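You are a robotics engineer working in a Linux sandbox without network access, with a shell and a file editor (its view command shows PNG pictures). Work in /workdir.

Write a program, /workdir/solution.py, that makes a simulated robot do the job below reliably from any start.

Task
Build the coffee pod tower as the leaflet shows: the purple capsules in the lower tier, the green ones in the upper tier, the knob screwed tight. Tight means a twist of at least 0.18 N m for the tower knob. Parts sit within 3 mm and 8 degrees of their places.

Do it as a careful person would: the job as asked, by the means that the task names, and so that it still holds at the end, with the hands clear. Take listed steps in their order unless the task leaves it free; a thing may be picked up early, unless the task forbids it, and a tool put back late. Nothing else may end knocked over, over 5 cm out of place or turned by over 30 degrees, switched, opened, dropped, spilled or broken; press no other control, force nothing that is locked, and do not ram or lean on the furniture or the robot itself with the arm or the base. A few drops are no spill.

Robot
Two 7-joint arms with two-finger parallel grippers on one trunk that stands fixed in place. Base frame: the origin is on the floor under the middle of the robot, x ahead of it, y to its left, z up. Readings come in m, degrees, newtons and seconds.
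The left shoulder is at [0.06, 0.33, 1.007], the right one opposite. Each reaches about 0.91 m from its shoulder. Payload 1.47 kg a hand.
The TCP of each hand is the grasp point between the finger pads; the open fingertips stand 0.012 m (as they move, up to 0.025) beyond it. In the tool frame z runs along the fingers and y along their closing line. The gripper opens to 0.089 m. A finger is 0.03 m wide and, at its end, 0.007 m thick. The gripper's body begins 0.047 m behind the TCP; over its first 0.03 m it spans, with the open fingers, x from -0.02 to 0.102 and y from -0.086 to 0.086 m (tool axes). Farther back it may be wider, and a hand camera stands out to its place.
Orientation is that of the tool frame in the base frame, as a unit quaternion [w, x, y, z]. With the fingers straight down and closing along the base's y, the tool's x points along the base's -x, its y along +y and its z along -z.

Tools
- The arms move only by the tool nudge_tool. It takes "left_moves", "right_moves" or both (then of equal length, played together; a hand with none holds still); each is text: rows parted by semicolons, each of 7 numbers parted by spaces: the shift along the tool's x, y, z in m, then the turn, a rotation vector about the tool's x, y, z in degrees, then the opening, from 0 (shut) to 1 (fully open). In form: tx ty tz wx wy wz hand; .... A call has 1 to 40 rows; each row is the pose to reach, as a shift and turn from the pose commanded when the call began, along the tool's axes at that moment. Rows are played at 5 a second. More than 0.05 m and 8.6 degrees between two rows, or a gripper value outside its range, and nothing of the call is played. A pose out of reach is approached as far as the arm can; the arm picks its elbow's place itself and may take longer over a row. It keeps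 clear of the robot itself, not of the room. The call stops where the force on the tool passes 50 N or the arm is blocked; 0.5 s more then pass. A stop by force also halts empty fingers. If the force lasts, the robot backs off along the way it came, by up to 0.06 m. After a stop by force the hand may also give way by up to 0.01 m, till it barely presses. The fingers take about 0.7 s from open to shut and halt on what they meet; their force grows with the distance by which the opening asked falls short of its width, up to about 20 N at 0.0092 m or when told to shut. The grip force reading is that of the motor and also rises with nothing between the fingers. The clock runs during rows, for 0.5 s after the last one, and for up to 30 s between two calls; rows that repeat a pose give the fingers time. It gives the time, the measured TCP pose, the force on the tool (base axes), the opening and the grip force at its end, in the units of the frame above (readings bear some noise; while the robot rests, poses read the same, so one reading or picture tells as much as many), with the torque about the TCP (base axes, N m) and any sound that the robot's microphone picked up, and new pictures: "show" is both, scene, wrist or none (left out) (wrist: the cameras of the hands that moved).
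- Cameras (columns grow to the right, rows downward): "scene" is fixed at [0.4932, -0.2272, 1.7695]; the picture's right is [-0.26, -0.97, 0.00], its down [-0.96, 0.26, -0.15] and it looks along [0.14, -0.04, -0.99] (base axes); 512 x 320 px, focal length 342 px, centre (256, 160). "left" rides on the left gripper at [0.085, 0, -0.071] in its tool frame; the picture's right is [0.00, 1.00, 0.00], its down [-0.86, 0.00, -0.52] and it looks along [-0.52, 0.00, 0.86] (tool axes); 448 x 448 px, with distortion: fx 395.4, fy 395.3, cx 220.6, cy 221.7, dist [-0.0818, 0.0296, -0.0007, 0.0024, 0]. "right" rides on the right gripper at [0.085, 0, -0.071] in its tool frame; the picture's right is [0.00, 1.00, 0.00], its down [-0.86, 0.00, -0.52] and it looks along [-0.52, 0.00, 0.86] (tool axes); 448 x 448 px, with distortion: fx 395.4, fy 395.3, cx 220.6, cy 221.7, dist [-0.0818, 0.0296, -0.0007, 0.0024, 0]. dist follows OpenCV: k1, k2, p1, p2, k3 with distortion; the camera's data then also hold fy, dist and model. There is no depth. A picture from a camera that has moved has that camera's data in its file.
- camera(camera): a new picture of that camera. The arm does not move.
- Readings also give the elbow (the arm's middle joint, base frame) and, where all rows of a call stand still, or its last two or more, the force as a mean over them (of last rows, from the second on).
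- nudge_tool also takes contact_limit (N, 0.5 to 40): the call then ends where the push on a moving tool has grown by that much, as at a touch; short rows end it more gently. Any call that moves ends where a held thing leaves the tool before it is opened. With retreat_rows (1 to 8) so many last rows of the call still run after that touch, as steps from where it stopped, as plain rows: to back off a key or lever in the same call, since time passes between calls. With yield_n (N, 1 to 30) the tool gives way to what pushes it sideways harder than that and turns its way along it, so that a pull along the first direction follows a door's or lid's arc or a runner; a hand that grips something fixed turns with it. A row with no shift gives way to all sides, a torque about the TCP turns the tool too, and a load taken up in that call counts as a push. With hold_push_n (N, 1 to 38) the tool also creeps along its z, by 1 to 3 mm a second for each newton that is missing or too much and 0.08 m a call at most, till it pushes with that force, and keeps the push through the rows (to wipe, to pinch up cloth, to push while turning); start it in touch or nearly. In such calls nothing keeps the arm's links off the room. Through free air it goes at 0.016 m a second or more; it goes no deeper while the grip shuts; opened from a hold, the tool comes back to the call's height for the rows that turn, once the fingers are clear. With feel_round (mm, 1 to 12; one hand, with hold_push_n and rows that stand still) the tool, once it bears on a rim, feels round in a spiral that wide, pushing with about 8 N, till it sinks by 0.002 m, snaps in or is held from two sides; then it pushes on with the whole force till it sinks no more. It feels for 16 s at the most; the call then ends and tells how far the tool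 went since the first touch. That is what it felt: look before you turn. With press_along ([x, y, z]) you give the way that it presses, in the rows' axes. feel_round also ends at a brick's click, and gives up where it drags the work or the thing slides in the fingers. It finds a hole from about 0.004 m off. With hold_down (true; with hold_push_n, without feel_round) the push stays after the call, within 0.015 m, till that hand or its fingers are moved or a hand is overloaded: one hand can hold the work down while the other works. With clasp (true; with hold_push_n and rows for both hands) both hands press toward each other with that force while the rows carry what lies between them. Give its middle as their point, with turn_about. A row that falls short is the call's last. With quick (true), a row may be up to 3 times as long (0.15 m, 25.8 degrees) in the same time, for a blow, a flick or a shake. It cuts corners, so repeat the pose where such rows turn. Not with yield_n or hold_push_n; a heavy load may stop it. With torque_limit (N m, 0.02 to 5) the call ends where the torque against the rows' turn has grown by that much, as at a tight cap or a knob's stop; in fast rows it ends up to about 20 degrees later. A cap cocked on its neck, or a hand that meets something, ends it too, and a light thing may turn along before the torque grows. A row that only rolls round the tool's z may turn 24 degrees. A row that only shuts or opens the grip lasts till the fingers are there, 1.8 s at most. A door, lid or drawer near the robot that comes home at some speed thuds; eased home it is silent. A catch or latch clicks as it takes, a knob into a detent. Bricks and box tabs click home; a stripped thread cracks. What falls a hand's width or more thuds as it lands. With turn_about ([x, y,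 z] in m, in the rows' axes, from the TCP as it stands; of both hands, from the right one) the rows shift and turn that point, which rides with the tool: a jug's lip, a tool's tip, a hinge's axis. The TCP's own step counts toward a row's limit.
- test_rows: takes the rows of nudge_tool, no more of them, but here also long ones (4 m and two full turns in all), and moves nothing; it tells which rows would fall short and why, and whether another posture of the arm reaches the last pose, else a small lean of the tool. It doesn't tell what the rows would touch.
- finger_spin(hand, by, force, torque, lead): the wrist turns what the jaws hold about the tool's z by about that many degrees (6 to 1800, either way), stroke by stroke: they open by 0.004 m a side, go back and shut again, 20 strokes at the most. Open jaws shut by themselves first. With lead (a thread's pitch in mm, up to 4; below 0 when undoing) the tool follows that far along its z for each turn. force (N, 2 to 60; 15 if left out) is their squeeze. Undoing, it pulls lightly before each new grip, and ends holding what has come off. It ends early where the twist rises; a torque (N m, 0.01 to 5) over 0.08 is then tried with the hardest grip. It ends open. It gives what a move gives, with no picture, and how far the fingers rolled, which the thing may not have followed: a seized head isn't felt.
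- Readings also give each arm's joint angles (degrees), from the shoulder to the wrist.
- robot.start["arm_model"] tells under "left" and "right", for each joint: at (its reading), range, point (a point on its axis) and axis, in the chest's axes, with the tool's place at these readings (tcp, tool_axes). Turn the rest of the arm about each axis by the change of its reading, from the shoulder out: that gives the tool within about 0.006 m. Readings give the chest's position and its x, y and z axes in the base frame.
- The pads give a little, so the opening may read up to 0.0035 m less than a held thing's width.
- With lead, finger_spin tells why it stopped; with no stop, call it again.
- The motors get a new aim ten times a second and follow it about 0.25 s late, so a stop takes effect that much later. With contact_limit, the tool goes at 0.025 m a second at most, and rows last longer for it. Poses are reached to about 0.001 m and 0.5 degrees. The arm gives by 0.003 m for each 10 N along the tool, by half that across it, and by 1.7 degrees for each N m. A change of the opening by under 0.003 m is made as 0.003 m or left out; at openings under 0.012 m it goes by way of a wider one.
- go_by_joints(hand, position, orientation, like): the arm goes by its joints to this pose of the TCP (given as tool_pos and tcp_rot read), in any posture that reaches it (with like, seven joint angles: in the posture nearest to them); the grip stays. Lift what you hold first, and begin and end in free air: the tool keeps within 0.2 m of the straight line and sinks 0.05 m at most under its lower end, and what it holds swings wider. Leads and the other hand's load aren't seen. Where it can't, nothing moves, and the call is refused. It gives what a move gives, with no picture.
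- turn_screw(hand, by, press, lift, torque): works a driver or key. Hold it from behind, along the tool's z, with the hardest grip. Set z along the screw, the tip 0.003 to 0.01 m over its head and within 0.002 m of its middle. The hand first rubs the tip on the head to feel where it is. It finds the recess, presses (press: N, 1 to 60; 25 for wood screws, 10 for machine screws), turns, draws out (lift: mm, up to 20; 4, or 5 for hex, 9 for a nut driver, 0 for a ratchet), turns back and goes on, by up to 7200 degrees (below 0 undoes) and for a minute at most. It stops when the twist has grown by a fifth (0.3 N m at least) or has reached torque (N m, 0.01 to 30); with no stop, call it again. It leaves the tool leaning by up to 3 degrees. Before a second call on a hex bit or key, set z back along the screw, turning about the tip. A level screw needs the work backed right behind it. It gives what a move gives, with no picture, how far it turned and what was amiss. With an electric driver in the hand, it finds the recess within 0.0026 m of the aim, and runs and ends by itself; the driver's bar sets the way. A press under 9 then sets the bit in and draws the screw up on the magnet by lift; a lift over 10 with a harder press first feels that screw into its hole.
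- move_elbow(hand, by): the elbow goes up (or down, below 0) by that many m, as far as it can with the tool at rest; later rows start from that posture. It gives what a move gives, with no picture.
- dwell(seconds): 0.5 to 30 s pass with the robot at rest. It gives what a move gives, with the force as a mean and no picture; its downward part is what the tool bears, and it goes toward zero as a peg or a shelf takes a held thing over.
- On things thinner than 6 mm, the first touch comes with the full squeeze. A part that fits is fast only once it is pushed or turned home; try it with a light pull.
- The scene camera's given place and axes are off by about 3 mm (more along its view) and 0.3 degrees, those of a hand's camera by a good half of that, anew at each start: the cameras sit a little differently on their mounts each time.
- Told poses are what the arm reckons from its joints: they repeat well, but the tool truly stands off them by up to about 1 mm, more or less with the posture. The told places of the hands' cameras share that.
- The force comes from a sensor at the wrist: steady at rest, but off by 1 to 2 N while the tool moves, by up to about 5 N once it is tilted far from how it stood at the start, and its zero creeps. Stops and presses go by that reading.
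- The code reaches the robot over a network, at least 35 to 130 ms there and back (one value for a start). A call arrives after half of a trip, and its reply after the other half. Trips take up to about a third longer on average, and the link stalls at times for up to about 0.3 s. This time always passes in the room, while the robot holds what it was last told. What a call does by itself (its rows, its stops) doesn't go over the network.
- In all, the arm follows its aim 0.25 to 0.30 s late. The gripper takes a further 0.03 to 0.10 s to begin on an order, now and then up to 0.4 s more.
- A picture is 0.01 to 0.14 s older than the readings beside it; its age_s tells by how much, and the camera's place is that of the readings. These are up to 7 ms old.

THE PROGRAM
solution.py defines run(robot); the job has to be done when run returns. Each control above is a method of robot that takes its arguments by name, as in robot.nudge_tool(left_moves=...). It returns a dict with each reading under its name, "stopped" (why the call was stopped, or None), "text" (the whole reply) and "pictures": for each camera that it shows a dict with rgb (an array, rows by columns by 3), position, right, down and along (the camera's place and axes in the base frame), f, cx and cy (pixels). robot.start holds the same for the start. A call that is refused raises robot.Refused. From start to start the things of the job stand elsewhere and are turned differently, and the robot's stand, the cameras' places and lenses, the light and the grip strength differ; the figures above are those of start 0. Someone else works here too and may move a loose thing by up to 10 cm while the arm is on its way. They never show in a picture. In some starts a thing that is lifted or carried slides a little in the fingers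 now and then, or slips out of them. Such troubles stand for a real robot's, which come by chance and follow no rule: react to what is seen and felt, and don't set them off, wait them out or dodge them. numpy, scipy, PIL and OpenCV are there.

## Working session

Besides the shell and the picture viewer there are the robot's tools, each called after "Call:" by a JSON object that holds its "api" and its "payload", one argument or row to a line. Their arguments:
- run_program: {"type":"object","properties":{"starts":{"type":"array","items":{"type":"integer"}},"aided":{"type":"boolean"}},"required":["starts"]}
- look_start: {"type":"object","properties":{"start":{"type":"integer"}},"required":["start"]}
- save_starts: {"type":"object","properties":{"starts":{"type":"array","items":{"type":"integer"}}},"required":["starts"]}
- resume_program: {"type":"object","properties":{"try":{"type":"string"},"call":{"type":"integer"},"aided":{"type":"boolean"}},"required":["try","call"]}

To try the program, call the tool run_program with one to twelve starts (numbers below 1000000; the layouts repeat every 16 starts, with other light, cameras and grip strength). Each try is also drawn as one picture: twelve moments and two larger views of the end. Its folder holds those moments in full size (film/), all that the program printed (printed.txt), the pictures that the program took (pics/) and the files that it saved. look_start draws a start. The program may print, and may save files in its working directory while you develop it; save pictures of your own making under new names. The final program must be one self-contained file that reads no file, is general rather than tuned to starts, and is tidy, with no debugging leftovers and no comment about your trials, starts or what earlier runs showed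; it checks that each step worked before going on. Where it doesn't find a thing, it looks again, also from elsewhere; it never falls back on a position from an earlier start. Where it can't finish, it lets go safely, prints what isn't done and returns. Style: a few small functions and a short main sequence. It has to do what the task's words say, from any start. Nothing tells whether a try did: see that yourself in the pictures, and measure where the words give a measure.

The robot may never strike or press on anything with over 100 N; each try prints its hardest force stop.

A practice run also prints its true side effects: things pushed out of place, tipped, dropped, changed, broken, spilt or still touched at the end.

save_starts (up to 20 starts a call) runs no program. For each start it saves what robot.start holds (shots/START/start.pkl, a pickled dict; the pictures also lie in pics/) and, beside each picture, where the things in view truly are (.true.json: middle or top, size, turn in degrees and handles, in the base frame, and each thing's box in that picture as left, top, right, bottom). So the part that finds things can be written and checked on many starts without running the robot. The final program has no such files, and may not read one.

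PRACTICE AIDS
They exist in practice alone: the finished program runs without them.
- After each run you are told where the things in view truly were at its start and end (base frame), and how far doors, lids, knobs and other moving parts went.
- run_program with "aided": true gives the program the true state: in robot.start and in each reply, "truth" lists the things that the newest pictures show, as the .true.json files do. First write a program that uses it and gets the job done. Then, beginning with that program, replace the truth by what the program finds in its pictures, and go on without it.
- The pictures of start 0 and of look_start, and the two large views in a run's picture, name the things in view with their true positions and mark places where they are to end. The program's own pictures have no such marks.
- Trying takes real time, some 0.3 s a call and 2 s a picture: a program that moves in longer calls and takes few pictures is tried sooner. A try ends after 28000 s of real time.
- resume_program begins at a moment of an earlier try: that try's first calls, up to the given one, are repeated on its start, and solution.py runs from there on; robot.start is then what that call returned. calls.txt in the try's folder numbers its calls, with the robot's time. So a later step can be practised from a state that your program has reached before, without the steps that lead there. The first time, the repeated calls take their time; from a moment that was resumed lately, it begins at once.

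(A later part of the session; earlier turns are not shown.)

```bash
cd /workdir && grep -v camera runs/031_start112/log.txt | cut -c1-215 | sed -n 22,100p; grep -B14 -A6 "fell short" runs/031_start126/log.txt | cut -c1-215
```

```text
#28 move_ right 0.015 t 40.8 [0.7182, -0.2824, 0.9397] [-149, -51, 129, 60, 38, 84, 83] ey -0.2381 F 0.1 w 0.0889 
#29 nudge 3 t 42.1 [0.719, -0.2816, 0.8901] [-147, -54, 128, 66, 40, 77, 82] ey -0.2261 F 0.2 w 0.0889 
#31 nudge 10 t 45.0 [0.7181, -0.2824, 0.8905] [-152, -49, 140, 67, 31, 74, 20] ey -0.2442 F 0.0 w 0.0889 
#33 nudge 10 t 47.8 [0.7185, -0.2821, 0.889] [-153, -48, 142, 68, 29, 73, -44] ey -0.247 F -0.1 w 0.0889 
#35 nudge 10 t 50.7 [0.7184, -0.2819, 0.8911] [-153, -48, 141, 68, 30, 73, -109] ey -0.246 F 0.1 w 0.0889 
  base [ 0.7189 -0.2821  0.74  ] 3.3318783721760803 0.27663246641999056 mount [-0.3595  0.2984 -3.7562] [np.float64(0.08), np.float64(0.07), np.float64(0.06), np.float64(0.1)]
FAILED the base is not where it was seen
#37 nudge 3 t 52.7 [0.7186, -0.2819, 0.9395] [-154, -47, 140, 61, 29, 80, -108] ey -0.2531 F 0.2 w 0.0889 
#38 nudge 8 t 55.0 [0.5842, -0.2679, 1.0047] [-120, -18, 118, 98, 17, 74, -58] ey -0.252 F -0.1 w 0.0889 
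#39 move_ right -0.028 t 56.3 [0.5844, -0.2676, 1.0052] [-110, -32, 99, 97, 33, 80, -69] ey -0.1928 F 0.0 w 0.0889 
#40 nudge 8 t 58.6 [0.4259, -0.254, 1.0797] [-71, -49, 53, 116, 38, 97, -25] ey -0.127 F 0.0 w 0.0889 
#41 move_ right 0.045 t 59.8 [0.4259, -0.2545, 1.0797] [-54, -35, 48, 117, 25, 88, -13] ey -0.196 F -0.1 w 0.0889 
#42 nudge 2 t 60.9 [0.3998, -0.2591, 1.0798] [-50, -40, 43, 122, 26, 90, -14] ey -0.185 F 0.2 w 0.0889 
#43 nudge 1 t 61.8 [0.4006, 0.4198, 1.0791] [-4, -25, -8, 122, -3, 82, -12] ey 0.3322 F 0.0 w 0.0889 
#44 nudge 2 t 63.1 [0.3997, 0.4196, 1.0804] [-4, -25, -8, 122, -3, 83, -12] ey 0.3319 F -0.1 w 0.0889 
#45 nudge 8 t 65.4 [0.4477, -0.232, 1.1068] [-63, -44, 54, 112, 30, 89, 30] ey -0.15 F -0.2 w 0.0889 
#46 move_ right 0.031 t 66.5 [0.4477, -0.2318, 1.1067] [-52, -35, 50, 113, 21, 85, 37] ey -0.193 F 0.0 w 0.0889 
#47 nudge 5 t 68.2 [0.4438, -0.217, 1.1303] [-65, -42, 60, 103, 21, 95, 72] ey -0.1531 F -0.2 w 0.0889 
#48 move_ right 0.03 t 69.4 [0.4438, -0.2177, 1.1301] [-54, -31, 58, 103, 11, 92, 81] ey -0.1999 F -0.2 w 0.0889 
#49 nudge 3 t 70.7 [0.4114, -0.2258, 1.1305] [-51, -45, 60, 110, 1, 90, 82] ey -0.1562 F -0.4 w 0.0889 
#50 move_ right 0.036 t 71.8 [0.4113, -0.2262, 1.1304] [-41, -34, 58, 110, -8, 91, 92] ey -0.2029 F -0.5 w 0.0889 
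#51 nudge 2 t 72.9 [0.3995, -0.2298, 1.1303] [-41, -38, 60, 113, -12, 90, 93] ey -0.19 F -0.7 w 0.0889 
#52 nudge 2 t 74.0 [0.3995, -0.2297, 1.1294] [-41, -38, 60, 113, -11, 90, 93] ey -0.191 F -0.5 w 0.0889 
#54 nudge 6 t 76.0 [0.5603, -0.2312, 1.1299] [-52, -22, 70, 111, -28, 61, 80] ey -0.2259 F -0.6 w 0.0889 
#56 move_ right -0.02 t 77.3 [0.5601, -0.2313, 1.1299] [-58, -29, 71, 112, -20, 58, 74] ey -0.195 F -0.5 w 0.0889 
#57 nudge 5 t 79.0 [0.5935, -0.1466, 1.1304] [-42, -17, 62, 114, -20, 40, 52] ey -0.254 F -0.2 w 0.0889 
#58 move_ right -0.03 t 80.3 [0.5934, -0.1468, 1.1303] [-56, -30, 70, 115, 5, 38, 35] ey -0.1909 F 0.1 w 0.0889 
#59 nudge 2 t 81.4 [0.6004, -0.1304, 1.1302] [-55, -26, 71, 115, 4, 35, 30] ey -0.2091 F -0.3 w 0.0889 
#61 nudge 6 t 83.5 [0.5588, 0.0408, 1.1295] [-64, -21, 95, 101, 6, 41, 25] ey -0.211 F 0.1 w 0.0889 
#63 move_ right -0.021 t 84.8 [0.5592, 0.0402, 1.1296] [-63, -29, 90, 101, 19, 43, 16] ey -0.1809 F 0.2 w 0.0889 
#64 nudge 5 t 86.5 [0.3996, 0.0406, 1.1304] [-19, -39, 56, 120, 26, 50, 10] ey -0.2347 F 0.1 w 0.0889 
#66 nudge 7 t 88.8 [0.4007, -0.1605, 1.1306] [-21, -56, 39, 135, 22, 60, 18] ey -0.219 F 0.0 w 0.0889 
#68 move_ right 0.039 t 90.7 [0.4011, -0.1606, 1.1302] [-6, -48, 31, 136, 5, 57, 31] ey -0.2842 F 0.1 w 0.0889 
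#69 nudge 4 t 92.2 [0.4417, -0.165, 1.1159] [-12, -25, 32, 116, 5, 74, 35] ey -0.2861 F 0.3 w 0.0889 
#70 move_ right -0.024 t 93.6 [0.4418, -0.1649, 1.1147] [-35, -34, 46, 115, 18, 77, 23] ey -0.2239 F 0.1 w 0.0889 
#71 nudge 3 t 95.7 [0.5116, -0.206, 1.0677] [-56, -19, 66, 109, 10, 73, 46] ey -0.2409 F 0.2 w 0.0889 
#72 move_ right -0.024 t 96.8 [0.5118, -0.2059, 1.0678] [-67, -29, 70, 108, 21, 76, 38] ey -0.194 F 0.1 w 0.0889 
#73 nudge 10 t 99.8 [0.759, -0.3145, 0.9405] [-169, -68, 126, 22, 50, 98, 91] ey -0.3201 F 0.3 w 0.0889 ['right hand out of reach, approached as far as the arm can: row 10 (row 10: the arm is stretched; short by 0.0
FAILED the right hand fell short of its pose
#74 nudge 1 t 101.0 [0.7585, -0.3131, 0.9396] [-168, -67, 126, 25, 49, 97, 90] ey -0.3121 F 0.2 w 0.0889 
#75 nudge 19 t 106.4 [0.4022, -0.262, 1.0816] [-112, 36, 139, 121, -22, 88, 34] ey -0.475 F 0.4 w 0.0889 
#76 nudge 1 t 107.3 [0.3999, 0.4199, 1.0804] [-4, -25, -8, 122, -4, 83, -11] ey 0.3321 F 0.1 w 0.0889 
#77 nudge 2 t 108.4 [0.3999, 0.4201, 1.0804] [-4, -25, -8, 122, -3, 83, -11] ey 0.3318 F 0.0 w 0.0889 
#78 nudge 15 t 112.1 [0.3996, -0.2497, 1.1397] [-109, 28, 159, 120, -49, 103, 112] ey -0.4249 F -0.5 w 0.0889 
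#79 nudge 2 t 113.2 [0.3998, -0.2496, 1.1397] [-107, 28, 157, 120, -49, 104, 112] ey -0.425 F -0.3 w 0.0889 
#81 nudge 6 t 115.3 [0.5595, -0.2498, 1.1399] [-102, 24, 136, 118, -64, 70, 84] ey -0.42 F -0.1 w 0.0889 
#83 nudge 7 t 117.6 [0.6002, -0.1494, 1.1396] [-84, 26, 117, 114, -53, 46, 46] ey -0.4331 F 0.2 w 0.0889 
#85 nudge 6 t 119.8 [0.5597, 0.0195, 1.1412] [-49, 18, 96, 103, -37, 46, 31] ey -0.3609 F 0.4 w 0.0889 
#87 nudge 5 t 121.7 [0.3998, 0.0194, 1.14] [-71, 35, 134, 120, -44, 59, 39] ey -0.448 F 0.5 w 0.0889 
#89 nudge 6 t 124.0 [0.3988, -0.1188, 1.1417] [-91, 50, 148, 131, -49, 72, 52] ey -0.5261 F 0.1 w 0.0889 ['the right forearm leant on something, up to 40 N', 'hardest press of base, trunk or arm so far: 33 N', 'stop
FAILED stopped in row 6 (right hand): the arm was blocked (forearm on something outside); the commanded pose is now the measured one
#90 nudge 1 t 125.4 [0.3984, -0.1193, 1.142] [-92, 49, 149, 132, -49, 71, 52] ey -0.524 F 0.3 w 0.0889 ['the right forearm leant on something, up to 51 N', 'hardest press of base, trunk or arm so far: 33 N', 'stops 
#91 nudge 10 t 128.8 [0.4203, -0.2542, 1.0818] [-98, 40, 131, 118, -29, 91, 40] ey -0.4951 F 0.3 w 0.0889 ['the right forearm leant on something, up to 31 N', 'hardest press of base, trunk or arm so far: 33 N', 'sto
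FAILED stopped in row 10 (right hand): the arm was blocked (forearm on something outside); the commanded pose is now the measured one
#92 nudge 1 t 129.7 [0.4204, -0.2541, 1.0818] [-98, 40, 131, 118, -29, 91, 40] ey -0.497 F 0.3 w 0.0889 ['hardest press of base, trunk or arm so far: 33 N', 'stops so far: 2']
#93 nudge 2 t 131.6 [0.4119, -0.2552, 1.0814] [-102, 39, 134, 119, -27, 90, 38] ey -0.4919 F 0.3 w 0.0889 ['the right forearm leant on something, up to 30 N', 'hardest press of base, trunk or arm so far: 33 N', 'sto
FAILED stopped in row 2 (right hand): the arm was blocked (forearm on something outside); the commanded pose is now the measured one
#94 nudge 1 t 132.6 [0.4119, -0.2551, 1.0815] [-102, 39, 134, 119, -27, 90, 38] ey -0.492 F 0.6 w 0.0889 ['hardest press of base, trunk or arm so far: 33 N', 'stops so far: 3']
#95 nudge 2 t 133.7 [0.3999, -0.2582, 1.0802] [-104, 42, 136, 121, -28, 91, 40] ey -0.4998 F 0.4 w 0.0889 ['the right forearm leant on something, up to 20 N', 'hardest press of base, trunk or arm so far: 33 N', 'sto
#96 nudge 1 t 134.6 [0.4003, 0.4203, 1.0801] [-4, -25, -8, 122, -3, 83, -11] ey 0.3318 F 0.0 w 0.0889 ['the right forearm leant on something, up to 20 N', 'hardest press of base, trunk or arm so far: 33 N', 'stops s
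#97 nudge 2 t 135.7 [0.3997, 0.4195, 1.0798] [-4, -25, -8, 122, -4, 83, -11] ey 0.3318 F -0.1 w 0.0889 ['the right forearm leant on something, up to 20 N', 'hardest press of base, trunk or arm so far: 33 N', 'stops 
#98 nudge 15 t 139.4 [0.4004, -0.2518, 1.1401] [-108, 28, 158, 120, -49, 104, 112] ey -0.4259 F -0.2 w 0.0889 ['the right forearm leant on something, up to 19 N', 'hardest press of base, trunk or arm so far: 33 N', 
#99 nudge 2 t 140.6 [0.3996, -0.2498, 1.1395] [-105, 28, 156, 120, -50, 104, 112] ey -0.4278 F -0.2 w 0.0889 ['hardest press of base, trunk or arm so far: 33 N', 'stops so far: 3']
#101 nudge 6 t 142.7 [0.5597, -0.2503, 1.1397] [-102, 24, 135, 118, -64, 70, 84] ey -0.422 F -0.3 w 0.0889 ['hardest press of base, trunk or arm so far: 33 N', 'stops so far: 3']
#103 nudge 7 t 145.1 [0.6004, -0.1499, 1.1391] [-83, 27, 117, 114, -55, 47, 47] ey -0.4371 F 0.3 w 0.0889 ['hardest press of base, trunk or arm so far: 33 N', 'stops so far: 3']
#105 nudge 6 t 147.3 [0.5604, 0.0204, 1.1411] [-47, 21, 95, 101, -40, 48, 32] ey -0.3669 F 0.2 w 0.0889 ['hardest press of base, trunk or arm so far: 33 N', 'stops so far: 3']
#107 nudge 6 t 149.3 [0.4002, 0.0196, 1.1394] [-70, 36, 134, 121, -46, 59, 40] ey -0.4499 F 0.1 w 0.0889 ['hardest press of base, trunk or arm so far: 33 N', 'stops so far: 3']
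#109 nudge 6 t 151.8 [0.3985, -0.1194, 1.1409] [-89, 50, 148, 131, -50, 73, 53] ey -0.5269 F 0.2 w 0.0889 ['the right forearm leant on something, up to 29 N', 'hardest press of base, trunk or arm so far: 33 N', 'sto
FAILED stopped in row 6 (right hand): the arm was blocked (forearm on something outside); the commanded pose is now the measured one
#110 nudge 1 t 152.7 [0.3982, -0.1194, 1.1407] [-90, 50, 148, 132, -50, 72, 53] ey -0.5262 F 0.2 w 0.0889 ['the right forearm leant on something, up to 21 N', 'hardest press of base, trunk or arm so far: 33 N', 'sto
FAILED stopped in row 1 (right hand): the arm was blocked; the commanded pose is now the measured one
#111 nudge 1 t 153.6 [0.3982, -0.1194, 1.1407] [-90, 50, 148, 132, -50, 72, 53] ey -0.5247 F 0.0 w 0.0889 ['the right forearm leant on something, up to 8 N', 'hardest press of base, trunk or arm so far: 33 N', 'stop
#112 nudge 10 t 157.6 [0.4178, -0.2481, 1.0843] [-96, 41, 131, 117, -30, 92, 41] ey -0.4991 F 0.0 w 0.0889 ['the right forearm leant on something, up to 84 N', 'hardest press of base, trunk or arm so far: 83 N', 'st
FAILED stopped in row 10 (right hand): the arm was blocked (forearm on something outside); the commanded pose is now the measured one
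#113 nudge 1 t 158.5 [0.4178, -0.248, 1.0844] [-96, 41, 131, 117, -30, 92, 41] ey -0.5001 F 0.1 w 0.0889 ['hardest press of base, trunk or arm so far: 83 N', 'stops so far: 6']
#114 nudge 2 t 159.5 [0.412, -0.2509, 1.0828] [-96, 42, 132, 118, -30, 92, 42] ey -0.504 F 0.0 w 0.0889 ['the right forearm leant on something, up to 28 N', 'hardest press of base, trunk or arm so far: 83 N', 'stops
FAILED stopped in row 2 (right hand): the arm was blocked (forearm on something outside); the commanded pose is now the measured one
#115 nudge 1 t 160.4 [0.4116, -0.2503, 1.0824] [-96, 42, 132, 119, -30, 92, 42] ey -0.5043 F -0.1 w 0.0889 ['the right forearm leant on something, up to 10 N', 'hardest press of base, trunk or arm so far: 83 N', 'st
#116 nudge 2 t 163.1 [0.405, -0.2483, 1.0845] [-100, 40, 135, 119, -28, 92, 40] ey -0.495 F -0.6 w 0.0889 ['the right forearm leant on something, up to 78 N', 'hardest press of base, trunk or arm so far: 83 N', 'sto
#250 move_ right -0.025 t 455.9 [0.6516, -0.2702, 0.9401] [-132, -38, 122, 86, 33, 74, -80] ey -0.2099 F -0.9 w 0.0296 ['head pan, tilt: [-23.6, 51.5]']
#251 nudge 2 t 456.9 [0.6515, -0.2704, 0.9402] [-132, -38, 122, 86, 33, 74, -80] ey -0.2099 F -1.0 w 0.0296 ['head pan, tilt: [-23.6, 51.5]']
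#252 nudge 6 5 t 458.6 [0.652, -0.2704, 0.9193] [-133, -39, 123, 88, 35, 71, -81] ey -0.2068 F -0.5 w 0.0296 ['head pan, tilt: [-23.6, 51.5]']
#253 nudge 5 3 t 460.4 [0.6524, -0.2696, 0.9045] [-132, -40, 124, 90, 36, 69, -82] ey -0.204 F -4.1 w 0.0296 ['head pan, tilt: [-23.6, 51.5]', "stopped in row 5 (right hand): the force on the tool changed by as much
  gap 0.0006343010134675095
#254 nudge 15 3 1 t 464.0 [0.6531, -0.2693, 0.9037] [-124, -58, 101, 87, 58, 82, 64] ey -0.1481 F 2.5 w 0.0296 ['head pan, tilt: [-23.6, 51.5]']
  turned [  0.6531  -0.2693   0.9037 -89.8386  -0.486 ] 3.0
#255 nudge 2 t 464.9 [0.6531, -0.2693, 0.9037] [-124, -58, 101, 87, 58, 82, 64] ey -0.1479 F 0.4 w 0.0296 ['head pan, tilt: [-23.6, 51.5]']
#256 nudge 2 t 465.9 [0.6531, -0.2694, 0.9037] [-124, -58, 101, 87, 58, 83, 64] ey -0.1479 F -2.3 w 0.0296 ['head pan, tilt: [-23.6, 51.5]']
#257 nudge 2 t 466.9 [0.6532, -0.2694, 0.9038] [-124, -58, 101, 87, 58, 83, 64] ey -0.1489 F -2.8 w 0.0296 ['head pan, tilt: [-23.6, 51.5]']
  pulled [  0.6532  -0.2694   0.9038 -89.6762  -0.567 ] -2.3
#258 nudge 1 t 467.8 [0.6523, -0.2699, 0.9054] [-124, -58, 101, 87, 58, 83, 64] ey -0.148 F -0.1 w 0.0432 ['head pan, tilt: [-23.6, 51.5]']
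#259 move_ right 0.047 t 469.1 [0.6533, -0.2773, 0.9077] [-130, -44, 118, 88, 41, 73, 72] ey -0.191 F 1.7 w 0.0432 ['head pan, tilt: [-23.7, 51.5]']
#260 nudge 2 t 470.0 [0.6519, -0.2622, 0.9379] [-130, -43, 116, 85, 39, 77, 73] ey -0.1942 F -0.4 w 0.0432 ['head pan, tilt: [-23.6, 51.5]']
FAILED the right hand fell short of its pose
#261 nudge 2 t 471.0 [0.6516, -0.2625, 0.9389] [-129, -42, 116, 86, 39, 76, 73] ey -0.1931 F -0.3 w 0.0432 ['head pan, tilt: [-23.6, 51.5]']
#262 nudge 6 t 472.8 [0.5684, -0.2573, 0.9997] [-108, -20, 107, 102, 20, 73, 45] ey -0.236 F -0.2 w 0.0432 ['head pan, tilt: [-23.6, 51.5]']
#263 move_ right -0.025 t 473.8 [0.5688, -0.2574, 0.9992] [-104, -32, 95, 101, 33, 79, 37] ey -0.186 F 0.0 w 0.0432 ['head pan, tilt: [-23.6, 51.5]']
#264 nudge 10 t 476.4 [0.3995, -0.2595, 1.0803] [-51, -40, 43, 121, 26, 90, -15] ey -0.1841 F -0.3 w 0.0432 ['head pan, tilt: [-23.6, 51.5]']
#265 nudge 1 t 477.2 [0.401, 0.4201, 1.0799] [-2, -25, -10, 122, -4, 82, -11] ey 0.336 F -0.3 w 0.0887 ['head pan, tilt: [-23.6, 51.5]']
#266 nudge 2 t 478.1 [0.4, 0.4203, 1.0798] [-2, -25, -10, 122, -4, 82, -11] ey 0.3361 F 0.1 w 0.0887 ['head pan, tilt: [-23.6, 51.5]']
```

View /workdir/runs/031_start112/film.png

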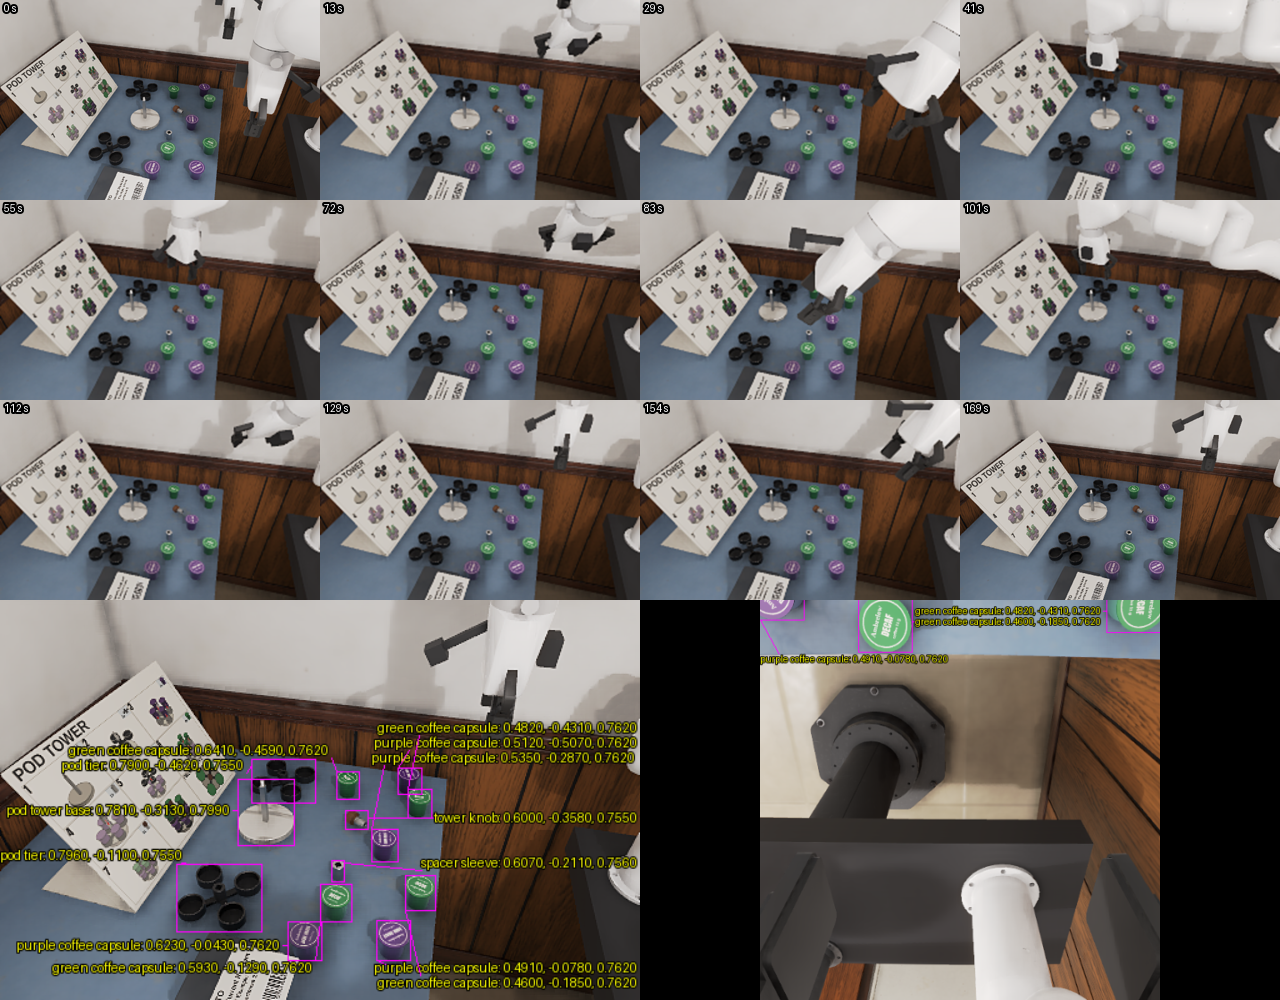

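```bash
cd /workdir && ls && wc -l src/*.py && cat src/c_arm.py
```

```text
build.sh
by.py
cov.py
dev.py
e1.py
e2.py
e3.py
e4.py
e5.py
e6.py
e7.py
e8.py
e9.py
ed1.py
fake.py
fault.py
fl.py
kin.py
l1.py
l2.py
l3.py
l4.py
l5.py
lg.py
lib0.py
lib1.py
lib2.py
ly.py
lyset.py
mkexp.py
mkscenes.py
mont.py
mv.py
offline.py
pc.py
pics
runs
short.sh
shots
solution.py
src
src_025
src_028
src_old
start0
sub.py
t.py
t2.py
tr.py
truth.py
tw.py
tw2.py
v
viz.py
x1.py
   96 src/a_head.py
   26 src/b_hand.py
  105 src/b_parts.py
  181 src/b_sight.py
  106 src/c_arm.py
  115 src/d_scene.py
  123 src/e_plan.py
  398 src/f_job.py
   31 src/z_dev.py
 1181 total

# ---------------------------------------------------------------- the arms

class Arm:
    def __init__(self, robot, side):
        self.robot, self.side = robot, side
        self.outward = 1 if side == "left" else -1
        self.model = {key: np.array(value) for key, value in robot.start["arm_model"][side].items()}
        self.chest = np.array(robot.start["chest position"])
        self.shoulder = self.chest + self.model["point"][0]
        self.mount = np.eye(4)  # the correction of the camera's told place
        self.held = None        # the part in the fingers, with its pose in the tool's frame
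        self.grasp = None       # the hand pose in which it was taken
        self.read(robot.start)
        self.opening = self.width

    def read(self, reply):
        w, x, y, z = reply[f"{self.side}_tcp_rot"]
        self.tool = frame(reply[f"{self.side}_tool_pos"], Rotation.from_quat([x, y, z, w]).as_rotvec(degrees=True))
        self.width = reply[f"{self.side}_width"]
        self.push, self.twist = reply[f"{self.side}_wrist_force"][2], reply[f"{self.side}_ft_torque"][2]
        self.joints = np.array(reply[f"{self.side}_joint angles"])
        self.hand = hand_pose(self.tool, heading(self.tool[:3, 3] - self.shoulder) + self.outward * self.joints[6])
        return reply

    @property
    def grips(self):
        return self.width > self.opening + 0.002

    def call(self, control, **arguments):
        return self.read(getattr(self.robot, control)(**arguments))

    def nudge(self, rows, **options):
        """Plays shifts and turns in the tool's axes; tells why it was stopped, if it was."""
        rows = np.c_[rows, np.full(len(rows), self.opening / FULL_OPENING)]
        text = "; ".join(" ".join(f"{value:.5f}" for value in row) for row in rows)
        return self.call("nudge_tool", **{f"{self.side}_moves": text}, **options)["stopped"]

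    def play(self, path, **options):
        shifts = np.linalg.inv(self.tool) @ tool_frame(path)
        return self.nudge(np.c_[shifts[:, :3, 3], rotation_vector(shifts[:, :3, :3])], **options)

    def roll(self, turns, depth=0.0, **options):
        return self.nudge([(0, 0, depth, 0, 0, turn) for turn in turns], **options)

    def move(self, *corners, stride=0.04, **options):
        """Goes through free air, in stretches over which the elbow stays swung inward."""
        path = np.array(steps(self.hand, corners, stride) + [corners[-1]])
        while len(path):
            swing, _, drop = self.elbow(self.links(self.joints)[1])
            if swing > 0 and abs(swing - SWING) > 10 and abs(drop) > 0.01:
                self.call("move_elbow", hand=self.side, by=-float(drop))
            swings = self.elbow(self.links(self.predict(self.joints, path[:40]))[1])[0]
            fine = (abs(swings - SWING) < 20) | (swing <= 0)
            fine &= abs(path[:40, 3:] - self.hand[3:]).sum(axis=1) < 165
            count = max(int(np.cumprod(fine).sum()), min(2, len(path)))
            stopped = self.play(path[:count], **options)
            if stopped or np.linalg.norm((self.hand - path[count - 1]) / (0.008, 0.008, 0.008, 4, 4)) > 1:
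                raise Failed(stopped or f"the {self.side} hand fell short of its pose")
            path = path[count:]

    def grip(self, opening):
        self.opening = min(opening, FULL_OPENING)
        self.roll([0])

    def links(self, joints):
        """The tool's frame, and a point on each joint's axis with that axis."""
        turned = frame(np.broadcast_to(self.chest, (*joints.shape[:-1], 3)))
        points, axes = [], []
        for k, (point, axis) in enumerate(zip(self.model["point"], self.model["axis"])):
            points.append(turned[..., :3, :3] @ point + turned[..., :3, 3])
            axes.append(turned[..., :3, :3] @ axis)
            turn = (joints[..., k:k + 1] - self.model["at"][k]) * axis
            turned = turned @ frame(point, turn) @ frame(-point)
        tool = turned @ frame(self.model["tcp"], rotation_vector(self.model["tool_axes"].T))
        return tool, np.stack(points, -2), np.stack(axes, -2)

    def elbow(self, points):
        """The elbow's swing toward the robot's middle, its shift per radian, and its drop to SWING."""
        shoulder, elbow, wrist = points[..., 0, :], points[..., 3, :], points[..., 4, :]
        axis = unit(wrist - shoulder)
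        inward = unit(np.cross(axis, UP)) * self.outward
        upward = unit(UP - axis * axis[..., 2:])
        across, above = (((elbow - shoulder) * way).sum(-1) for way in (inward, upward))
        drop = upward[..., 2] * (above - np.hypot(across, above) * np.cos(np.radians(SWING)))
        return np.degrees(np.arctan2(across, above)), inward * above[..., None] - upward * across[..., None], drop

    def predict(self, joints, path, keep_swing=False):
        """The joint angles along a path: the arm makes the least joint motion that gets there."""
        history = []
        for hand in path:
            tool, points, axes = self.links(joints)
            goal = tool_frame(hand)
            turn = rotation_vector(goal[..., :3, :3] @ np.swapaxes(tool[..., :3, :3], -1, -2))
            error = np.concatenate([goal[..., :3, 3] - tool[..., :3, 3], np.radians(turn)], -1)
            effect = np.concatenate([np.cross(axes, tool[..., None, :3, 3] - points), axes], -1)
            if keep_swing:
                swing, shift, _ = self.elbow(points)
                along = (np.cross(axes, points[..., 3:4, :] - points) * unit(shift)[..., None, :]).sum(-1)
                effect = np.concatenate([effect, (along * (np.arange(7) < 3))[..., None]], -1)
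                missing = np.radians(SWING - swing) * np.linalg.norm(shift, axis=-1)
                error = np.concatenate([error, missing[..., None] / 2], -1)
            square = np.swapaxes(effect, -1, -2) @ effect + 1e-4 * np.eye(effect.shape[-1])
            joints = joints + np.degrees(effect @ np.linalg.solve(square, error[..., None]))[..., 0]
            history.append(joints)
        return np.array(history)
```

```bash
cd /workdir && cat src/f_job.py
```

```text
# ---------------------------------------------------------------- looking

VIEWPOINTS = np.array([(0.42, -0.25, 1.1, -70, 40), (0.58, -0.25, 1.1, -40, 45), (0.62, -0.15, 1.1, 0, 40),
                       (0.58, 0.02, 1.1, 20, 35), (0.42, 0.02, 1.1, 30, 31), (0.42, -0.18, 1.1, 0, 31)])
ELSEWHERE = np.array([(0, 0, 0, 0, 0), (-0.02, 0.02, 0.03, -10, 4), (-0.02, 0, 0.04, 8, 2)])
MOUNT_SPREAD = (0.002, 0.002, 0.002, 0.2, 0.2, 0.2)
NUDGED = changes((0, -0.016, 0.016), (0, -0.016, 0.016), yaw=(0, 18, -18, 36, -36))
PUSHED = np.r_[NUDGED, changes(np.arange(-6, 7) * 0.017, np.arange(-6, 7) * 0.017)]


def look_from(arm, scene, hands):
    arm.opening = FULL_OPENING
    travel(arm, scene, above(hands[0], max(hands[0, 2], TRAVEL)))
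    views = []
    for hand in hands:
        arm.move(hand)
        views.append(View(arm))
    return views


def look_round(arm, scene, base, z):
    ahead = heading(base.pose[:3, 3] - arm.shoulder)
    return look_from(arm, scene, np.array([(*base.pose[:2, 3], z, ahead + turn, 0) for turn in (-100, -35, 30, 95)]))


def find_base(arm, scene, views):
    """Measures the base and its post from all round, and with them the camera's place on the hand."""
    places = [place for _, place in candidates(views, BASE)[:3]] + [base.pose for base in scene.tower.values()]
    if not places:
        raise Failed("the base is not to be seen")
    arm.mount, sliding = np.eye(4), (0.01, 0.01, 0, 0, 0, 0)
    base = max((settle(views, BASE, place) for place in places), key=lambda thing: thing.support)
    base, = fit(views, [base], base.pose, sliding, mount_spread=MOUNT_SPREAD)
    close = look_round(arm, scene, base, 0.89)
    base, = fit(views + close, [base], base.pose, sliding, mount_spread=MOUNT_SPREAD)
    base, = search(close, [base], base.pose, changes(yaw=range(0, 90, 15)), (0.001, 0.001, 0, 0, 0, 10), reaches=(3, 3, 2, 2))
    base, = fit(views + close, [base], base.pose, (0.01, 0.01, 0, 0, 0, 5), (3, 3, 2, 2), MOUNT_SPREAD)
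    log("  base", base.pose[:3, 3], heading(base.pose[:3, 0]), base.support, "mount", arm.mount[:3, 3] * 1000, [round(fit([view], [base], base.pose, (0,) * 6, (3,))[0].support, 2) for view in close])
    if min(fit([view], [base], base.pose, (0,) * 6, (3,))[0].support for view in close) < 0.3:
        raise Failed("the base is not where it was seen")
    scene.tower = {0: base}


def see_tower(views, tower, starts=NUDGED):
    """The tower's parts where the views show them, should it have slid or turned."""
    parts = search(views, tower.values(), tower[0].pose, starts, (0.005, 0.005, 0, 0, 0, 2), 0.45, reaches=FAR)
    log("  tower shift", (parts[0].pose - tower[0].pose)[:2, 3] * 1000, "%.1f" % wrap(heading(parts[0].pose[:3, 0]) - heading(tower[0].pose[:3, 0])), "%.2f" % parts[0].support)
    if parts[0].support < 0.33:
        raise Failed("the tower is no longer where it was")
    return dict(zip(tower, parts))


def review(arm, scene):
    """Looks whether the parts on the top tier, and the next part, sit in their places; one stuck above counts as loose."""
    views = look_round(arm, scene, scene.tower[0], TRAVEL + 0.02)
    scene.tower, scene.loose = see_tower(views, scene.tower, PUSHED), []
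    top = UPPER_TIER if UPPER_TIER in scene.tower else 1
    for number in [number for number in scene.tower if number > top] + scene.missing[:1]:
        kind, seat = PLAN[number][0], scene.seats(number)[0]
        starts = changes(z=np.r_[0, -0.007, -0.004, np.arange(0.006, 0.87 - seat[2, 3], 0.007)])
        part, = search(views, [Thing(kind, seat)], seat, starts, (0.003, 0.003, 0.003, 0, 0, 3), 0.65)
        log("  review", number, (part.pose - seat)[:3, 3] * 1000, "%.2f" % part.support)
        scene.tower.pop(number, None)
        if part.support > 0.55 and distance(part.pose, seat) < 0.004 and part.pose[2, 3] < seat[2, 3] + 0.004:
            scene.tower[number] = Thing(kind, part.pose if kind is KNOB else seat)
        elif part.support > 0.55:
            scene.loose.append(part)


def look_around(arm, scene, attempt):
    views = look_from(arm, scene, VIEWPOINTS + ELSEWHERE[attempt % len(ELSEWHERE)])
    if len(scene.tower) < 2:
        scene.wall = find_wall(views)
        find_base(arm, scene, views)
    if attempt:
        review(arm, scene)
    scene.take_stock(views)
    log("  stock", scene.wall, [(t.kind.name[:3], *np.round(t.middle[:2, 3] * 1000).astype(int).tolist(), round(float(t.pose[2, 2])), round(float(t.support), 2)) for t in scene.fixtures + scene.loose])


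def see_again(arm, part):
    """Looks closely at a part before it is taken; tells whether it rests the way it was thought to."""
    views, kind, before = [View(arm)], part.kind, part.pose
    starts = changes((0, -0.01, 0.01), (0, -0.01, 0.01), yaw=(0, -20, 20) if part.lies else kind.guesses)
    seen, = search(views, [part], part.middle, starts, enough=0.8, reaches=FAR)
    if seen.support < 0.6:
        place = frame((*moved(before, UP * kind.heart)[0, :2], TABLE))
        seen = max(seen, settle(views, kind, place, FAR), key=lambda thing: thing.support)
    log("  pick look", part.kind.name, seen.pose[:3, 3], "shift", (seen.pose - part.pose)[:2, 3] * 1000, "%.2f" % seen.support)
    if seen.support < 0.45:
        raise Failed(f"the {kind.name} is no longer where it was")
    part.pose = seen.pose
    return abs(seen.pose[2, 2] - before[2, 2]) < 0.5


def see_in_hand(arm):
    """Looks how the held part sits in the fingers."""
    view, kind, hold = View(arm), arm.held.kind, arm.held.pose
    pivot = arm.tool @ frame(hold[:3, 3] + hold[:3, 2] * kind.hold, (0, np.degrees(np.arctan2(hold[0, 2], hold[2, 2])), 0))
    starts = changes(x=(0, -0.007, 0.007), z=(0, -0.007, 0.007), pitch=(0, -15, 15))
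    seen, = search([view], [Thing(kind, arm.tool @ hold)], pivot, starts, (0.004, 0.0007, 0.004, 0, 5, 4), 0.55)
    change = np.linalg.inv(pivot) @ seen.pose @ np.linalg.inv(view.tool @ hold) @ pivot
    log("  in hand", change[:3, 3] * 1000, rotation_vector(change[:3, :3]), "%.2f" % seen.support)
    if seen.support < 0.35:
        raise Failed(f"the {kind.name} sits askew in the fingers")
    arm.held.pose, view.hidden = np.linalg.inv(arm.tool) @ seen.pose, seen.solids
    return view


def check_seated(arm, scene, number, seat):
    """Looks whether the part sits in its place, and counts it to the tower."""
    view = View(arm)
    tower = see_tower([view], {**scene.tower, number: Thing(PLAN[number][0], seat)})
    part = tower[number]
    seen, = fit([view], [part], part.pose, (0.003, 0.003, 0, 0, 0, 4))
    log("  seated", (seen.pose - part.pose)[:2, 3] * 1000, "%.1f" % wrap(heading(seen.pose[:3, 0]) - heading(part.pose[:3, 0])), "%.2f" % seen.support)
    if seen.support < 0.35 or distance(seen.pose, part.pose) > 0.0035:
        raise Failed(f"the {part.kind.name} does not sit in its place")
    part.pose[:3, :3], scene.tower = seen.pose[:3, :3], tower


# ---------------------------------------------------------------- handling

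def lower(arm, z, limit=3):
    """Goes straight down to a height, or to a touch, and tells how far it stays above that height."""
    if arm.hand[2] > z + 0.0001:
        arm.play(steps(arm.hand, [above(arm.hand, z)], max(0.004, (arm.hand[2] - z) / 39)), contact_limit=limit)
    return arm.hand[2] - z


def squeeze(arm, part, width):
    arm.grip(width - (0.006 if part.kind.solids is CAPSULE and part.pose[2, 2] > -0.7 else 0.012))
    if not arm.grips or arm.width > width + 0.011:
        raise Failed(f"the fingers missed the {part.kind.name}")


def check_grip(arm):
    if not arm.grips:
        raise Failed(f"the {arm.held.kind.name} has left the fingers")


def pick(arm, scene, part, way, goals):
    """Takes the part so that it can go to one of the goals; tells whether that plan stood up to a close look."""
    width, before = span(part, way), frame()
    for _ in range(6):
        grasp = choose_grasp(arm, scene, part, way, goals)
        if grasp is None:
            return False
        arm.opening = width + CLEARANCE
        if (abs(grasp - arm.hand) > (0.008, 0.008, 1, 6, 6)).any():
            travel(arm, scene, above(grasp))
        arm.move(grasp + 0.05 * RISE)
        if distance(part.pose, before) < 0.004:
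            break
        before = part.pose
        if not see_again(arm, part):
            return False
    else:
        raise Failed(f"the {part.kind.name} cannot be made out")
    log("  grasp", grasp)
    if lower(arm, grasp[2]) > 0.003 and lower(arm, grasp[2]) > 0.003:
        raise Failed(f"the hand met something on its way to the {part.kind.name}")
    squeeze(arm, part, width)
    scene.loose.remove(part)
    arm.held, arm.grasp = Thing(part.kind, np.linalg.inv(tool_frame(grasp)) @ part.pose), grasp
    return True


def hand_at(arm, goal):
    """The hand pose that has the held part at the goal."""
    return hands_for(arm, goal @ np.linalg.inv(arm.held.pose))


def bring(arm, scene, goals):
    """Carries the held part over the best of the goals, and gives that one's index."""
    index = choose_goal(arm, scene, goals)
    travel(arm, scene, above(hand_at(arm, goals[index])))
    check_grip(arm)
    return index


def approach(arm, scene, goal):
    """Brings the held part to just over what lies under the goal; gives the hand's height at the goal."""
    hand = hand_at(arm, goal)
    beneath = look_up(grown(scene.heights(), arm.held.kind.radius), goal[:3, 3])
    log("  place", hand)
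    arm.move(above(hand))
    arm.move(hand + RISE * (max(beneath - goal[2, 3], 0) + 0.012), stride=0.005, contact_limit=5)
    return hand[2]


def let_go(arm):
    arm.held = None
    if arm.grips:
        arm.grip(arm.width + CLEARANCE)
    arm.move(above(arm.hand, max(arm.hand[2], TRAVEL)))


def put_down(arm, scene, part, goals):
    part.pose = goals[bring(arm, scene, goals)]
    if part.stands:
        see_in_hand(arm)
    lower(arm, approach(arm, scene, part.pose) - 0.002, 1.5)
    check_grip(arm)
    let_go(arm)
    scene.loose.append(part)


def insert(arm, z, tolerance, turns):
    """Lowers the held part into its seat, feeling for the way in at these turns; tells whether it got there."""
    yaw, gap = arm.hand[3], lower(arm, z - 0.001)
    for turn in turns:
        log("  gap", gap - 0.001)
        if gap < tolerance or not arm.grips:
            break
        if turn:
            arm.move(np.array([*arm.hand[:3] + 0.003 * UP, yaw + turn, arm.hand[4]]))
        arm.roll([0] * 5, hold_push_n=4, feel_round=2, press_along=(-arm.tool[2, :3]).tolist())
        gap = lower(arm, z - 0.001)
    check_grip(arm)
    return -0.005 < gap < tolerance


def park(arm, scene):
    """Puts back what the hand holds and takes it out of the way."""
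    if arm.held and arm.grips:
        travel(arm, scene, above(arm.grasp))
        lower(arm, arm.grasp[2], 4)
    let_go(arm)
    travel(arm, scene, np.array([0.40, 0.42 if arm.side == "left" else -0.26, 1.08, 0, 0]))


# ---------------------------------------------------------------- getting parts ready

def way_to_use(part):
    if not part.stands:
        return TIPPING if part.lies else FLIPPING
    return PLUMB if part.kind is KNOB else FROM_ABOVE


def ways_to_shift(part):
    return (ACROSS, ENDWISE) if part.lies else (FROM_ABOVE,)


def shift_aside(arms, scene, part):
    """Moves a part that is hard to take to an easy place, with the other arm if need be."""
    for users, way in product((arms[:1], arms), ways_to_shift(part)):
        arm, goals = users[-1], easy_goals(users, scene, part, part.pose, way_to_use(part))
        if choose_grasp(arm, scene, part, way, goals) is not None:
            for idle in users[:-1]:
                park(idle, scene)
            if pick(arm, scene, part, way, goals):
                put_down(arm, scene, part, goals)
            for helper in users[1:]:
                park(helper, scene)
            return
    raise Failed(f"neither hand can take the {part.kind.name}")


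def make_room(arms, scene):
    """Moves away the parts that the finished tower would hem in."""
    future = scene.finished()
    future.loose = []
    for part in [part for part in scene.loose if part.kind is not TIER]:
        if distance(part.pose, scene.tower[0].pose) < 0.18 and all(
                rate(arms[0], future, grasps(arms[0], part, way), span(part, way)).max() < 0.25 for way in ways_to_shift(part)):
            shift_aside(arms, scene, part)


def fetch(arms, scene, part, seats):
    """Takes the part upright; first turns it from its head to its side and from there to its foot, if need be."""
    for _ in range(7):
        arm, way, goals = arms[0], way_to_use(part), seats
        if not part.stands:
            tipped = Thing(part.kind, frame(TABLE * UP) @ (np.eye(4) if part.lies else part.kind.on_side))
            goals = easy_goals([arm], scene, part, tipped.pose, way_to_use(tipped))
            goals = (goals[:, None] @ YAWS[::36 if part.lies else 3]).reshape(-1, 4, 4)
        if choose_grasp(arm, scene, part, way, goals) is None:
            shift_aside(arms, scene, part)
        elif pick(arm, scene, part, way, goals):
            if part.stands:
                return
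            put_down(arm, scene, part, goals)
    raise Failed(f"the {part.kind.name} cannot be taken upright")


def add_part(arms, scene, number):
    arm, kind = arms[0], PLAN[number][0]
    log("STEP", kind.name)
    if number == UPPER_TIER:
        make_room(arms, scene)
    parts = [part for part in scene.loose if part.kind is kind]
    if not parts:
        raise Failed(f"no {kind.name} is to be seen")
    part = min(parts, key=lambda part: (not part.stands, distance(part.pose, scene.tower[0].pose)))
    fetch(arms, scene, part, scene.seats(number))
    index = bring(arm, scene, scene.seats(number))
    scene.tower = see_tower([see_in_hand(arm)], scene.tower)
    seat = scene.seats(number)[index]
    if kind is KNOB:
        start_thread(arm, scene, seat)
    elif not insert(arm, approach(arm, scene, seat), 0.010, (0, 0, 5, -5)):
        raise Failed(f"the {kind.name} does not go into its place")
    let_go(arm)
    check_seated(arm, scene, number, seat)


# ---------------------------------------------------------------- the knob

TIGHT = 0.18


def start_thread(arm, scene, seat):
    """Sets the held knob on the stud and turns it till a light pull no longer lifts it."""
    seat = seat @ frame(turn=(heading(seat[:3, 3] - arm.shoulder) + 60 - hand_at(arm, seat)[3]) * UP)
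    travel(arm, scene, above(hand_at(arm, seat)))
    for _ in range(2):
        z, free = approach(arm, scene, seat), arm.push
        insert(arm, z, 0.0025, (0,))
        arm.roll([0, 0, *range(12, 157, 12)], hold_push_n=3, yield_n=1)
        log("  turned", arm.hand, arm.push - free)
        for _ in range(12):
            arm.roll([0, 0], -0.001)
            if arm.push < free - 2:
                log("  pulled", arm.hand, arm.push - free)
                return
        check_grip(arm)
    raise Failed("the knob does not catch the thread")


def stroke(arm, start, knob, turns, limit, **options):
    """Turns the knob, bearing down so that the tower stays, and rolls back open; gives the twist that it met."""
    free = arm.twist
    squeeze(arm, knob, KNOB.width)
    stopped = arm.roll([0, 0, *turns], hold_push_n=3, torque_limit=limit, **options)
    twist = limit if "torque" in (stopped or "") else arm.twist - free
    arm.grip(KNOB.width + CLEARANCE)
    arm.roll(np.linspace(0, arm.hand[3] - start[3], 12), arm.hand[2] - start[2])
    return twist


def screw_tight(arm, scene):
    """Runs the knob down in long strokes; wherever it resists, a slow stroke follows to tighten it."""
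    log("STEP screw")
    knob, axis = scene.tower[LAST], scene.tower[UPPER_TIER].pose[:3, 3]
    start = np.array([*axis + 0.087 * UP, heading(axis - arm.shoulder) + 110, 0])
    arm.opening = KNOB.width + CLEARANCE
    travel(arm, scene, above(start))
    arm.move(above(start))
    if lower(arm, start[2]) > 0.003:
        raise Failed("the hand met something on its way to the knob")
    for _ in range(16):
        resists = stroke(arm, start, knob, range(24, 241, 24), 0.08, yield_n=1) >= 0.08
        if resists and stroke(arm, start, knob, range(2, 41, 2), 1.75 * TIGHT) > 1.2 * TIGHT:
            return let_go(arm)
    raise Failed("the knob does not get tight")


# ---------------------------------------------------------------- the job

ATTEMPTS = 10


def build(arms, scene, attempt):
    """Goes on with the tower from how things stand now."""
    if attempt:
        park(arms[0], scene)
    park(arms[1], scene)
    look_around(arms[0], scene, attempt)
    for number in scene.missing:
        add_part(arms, scene, number)
    screw_tight(arms[0], scene)
    review(arms[0], scene)
    if scene.missing:
        raise Failed("not all parts have stayed in their places")
    if scene.tower[LAST].pose[2, 3] > scene.tower[UPPER_TIER].pose[2, 3] + TIER.height + 0.003:
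        raise Failed("the knob is not down on the upper tier")


def run(robot):
    arms, scene = (Arm(robot, "right"), Arm(robot, "left")), Scene()
    for attempt in range(ATTEMPTS):
        try:
            build(arms, scene, attempt)
            print("The tower is built and its knob is tight.")
            break
        except (Failed, robot.Refused) as failure:
            log("FAILED", failure)
            print(f"Held up: {failure}.")
    else:
        print("Not done:", *(f"placing part {number} ({PLAN[number][0].name})," for number in scene.missing), "tightening the knob.")
    for arm in arms:
        try:
            park(arm, scene)
        except (Failed, robot.Refused):
            arm.grip(arm.width + CLEARANCE)
```

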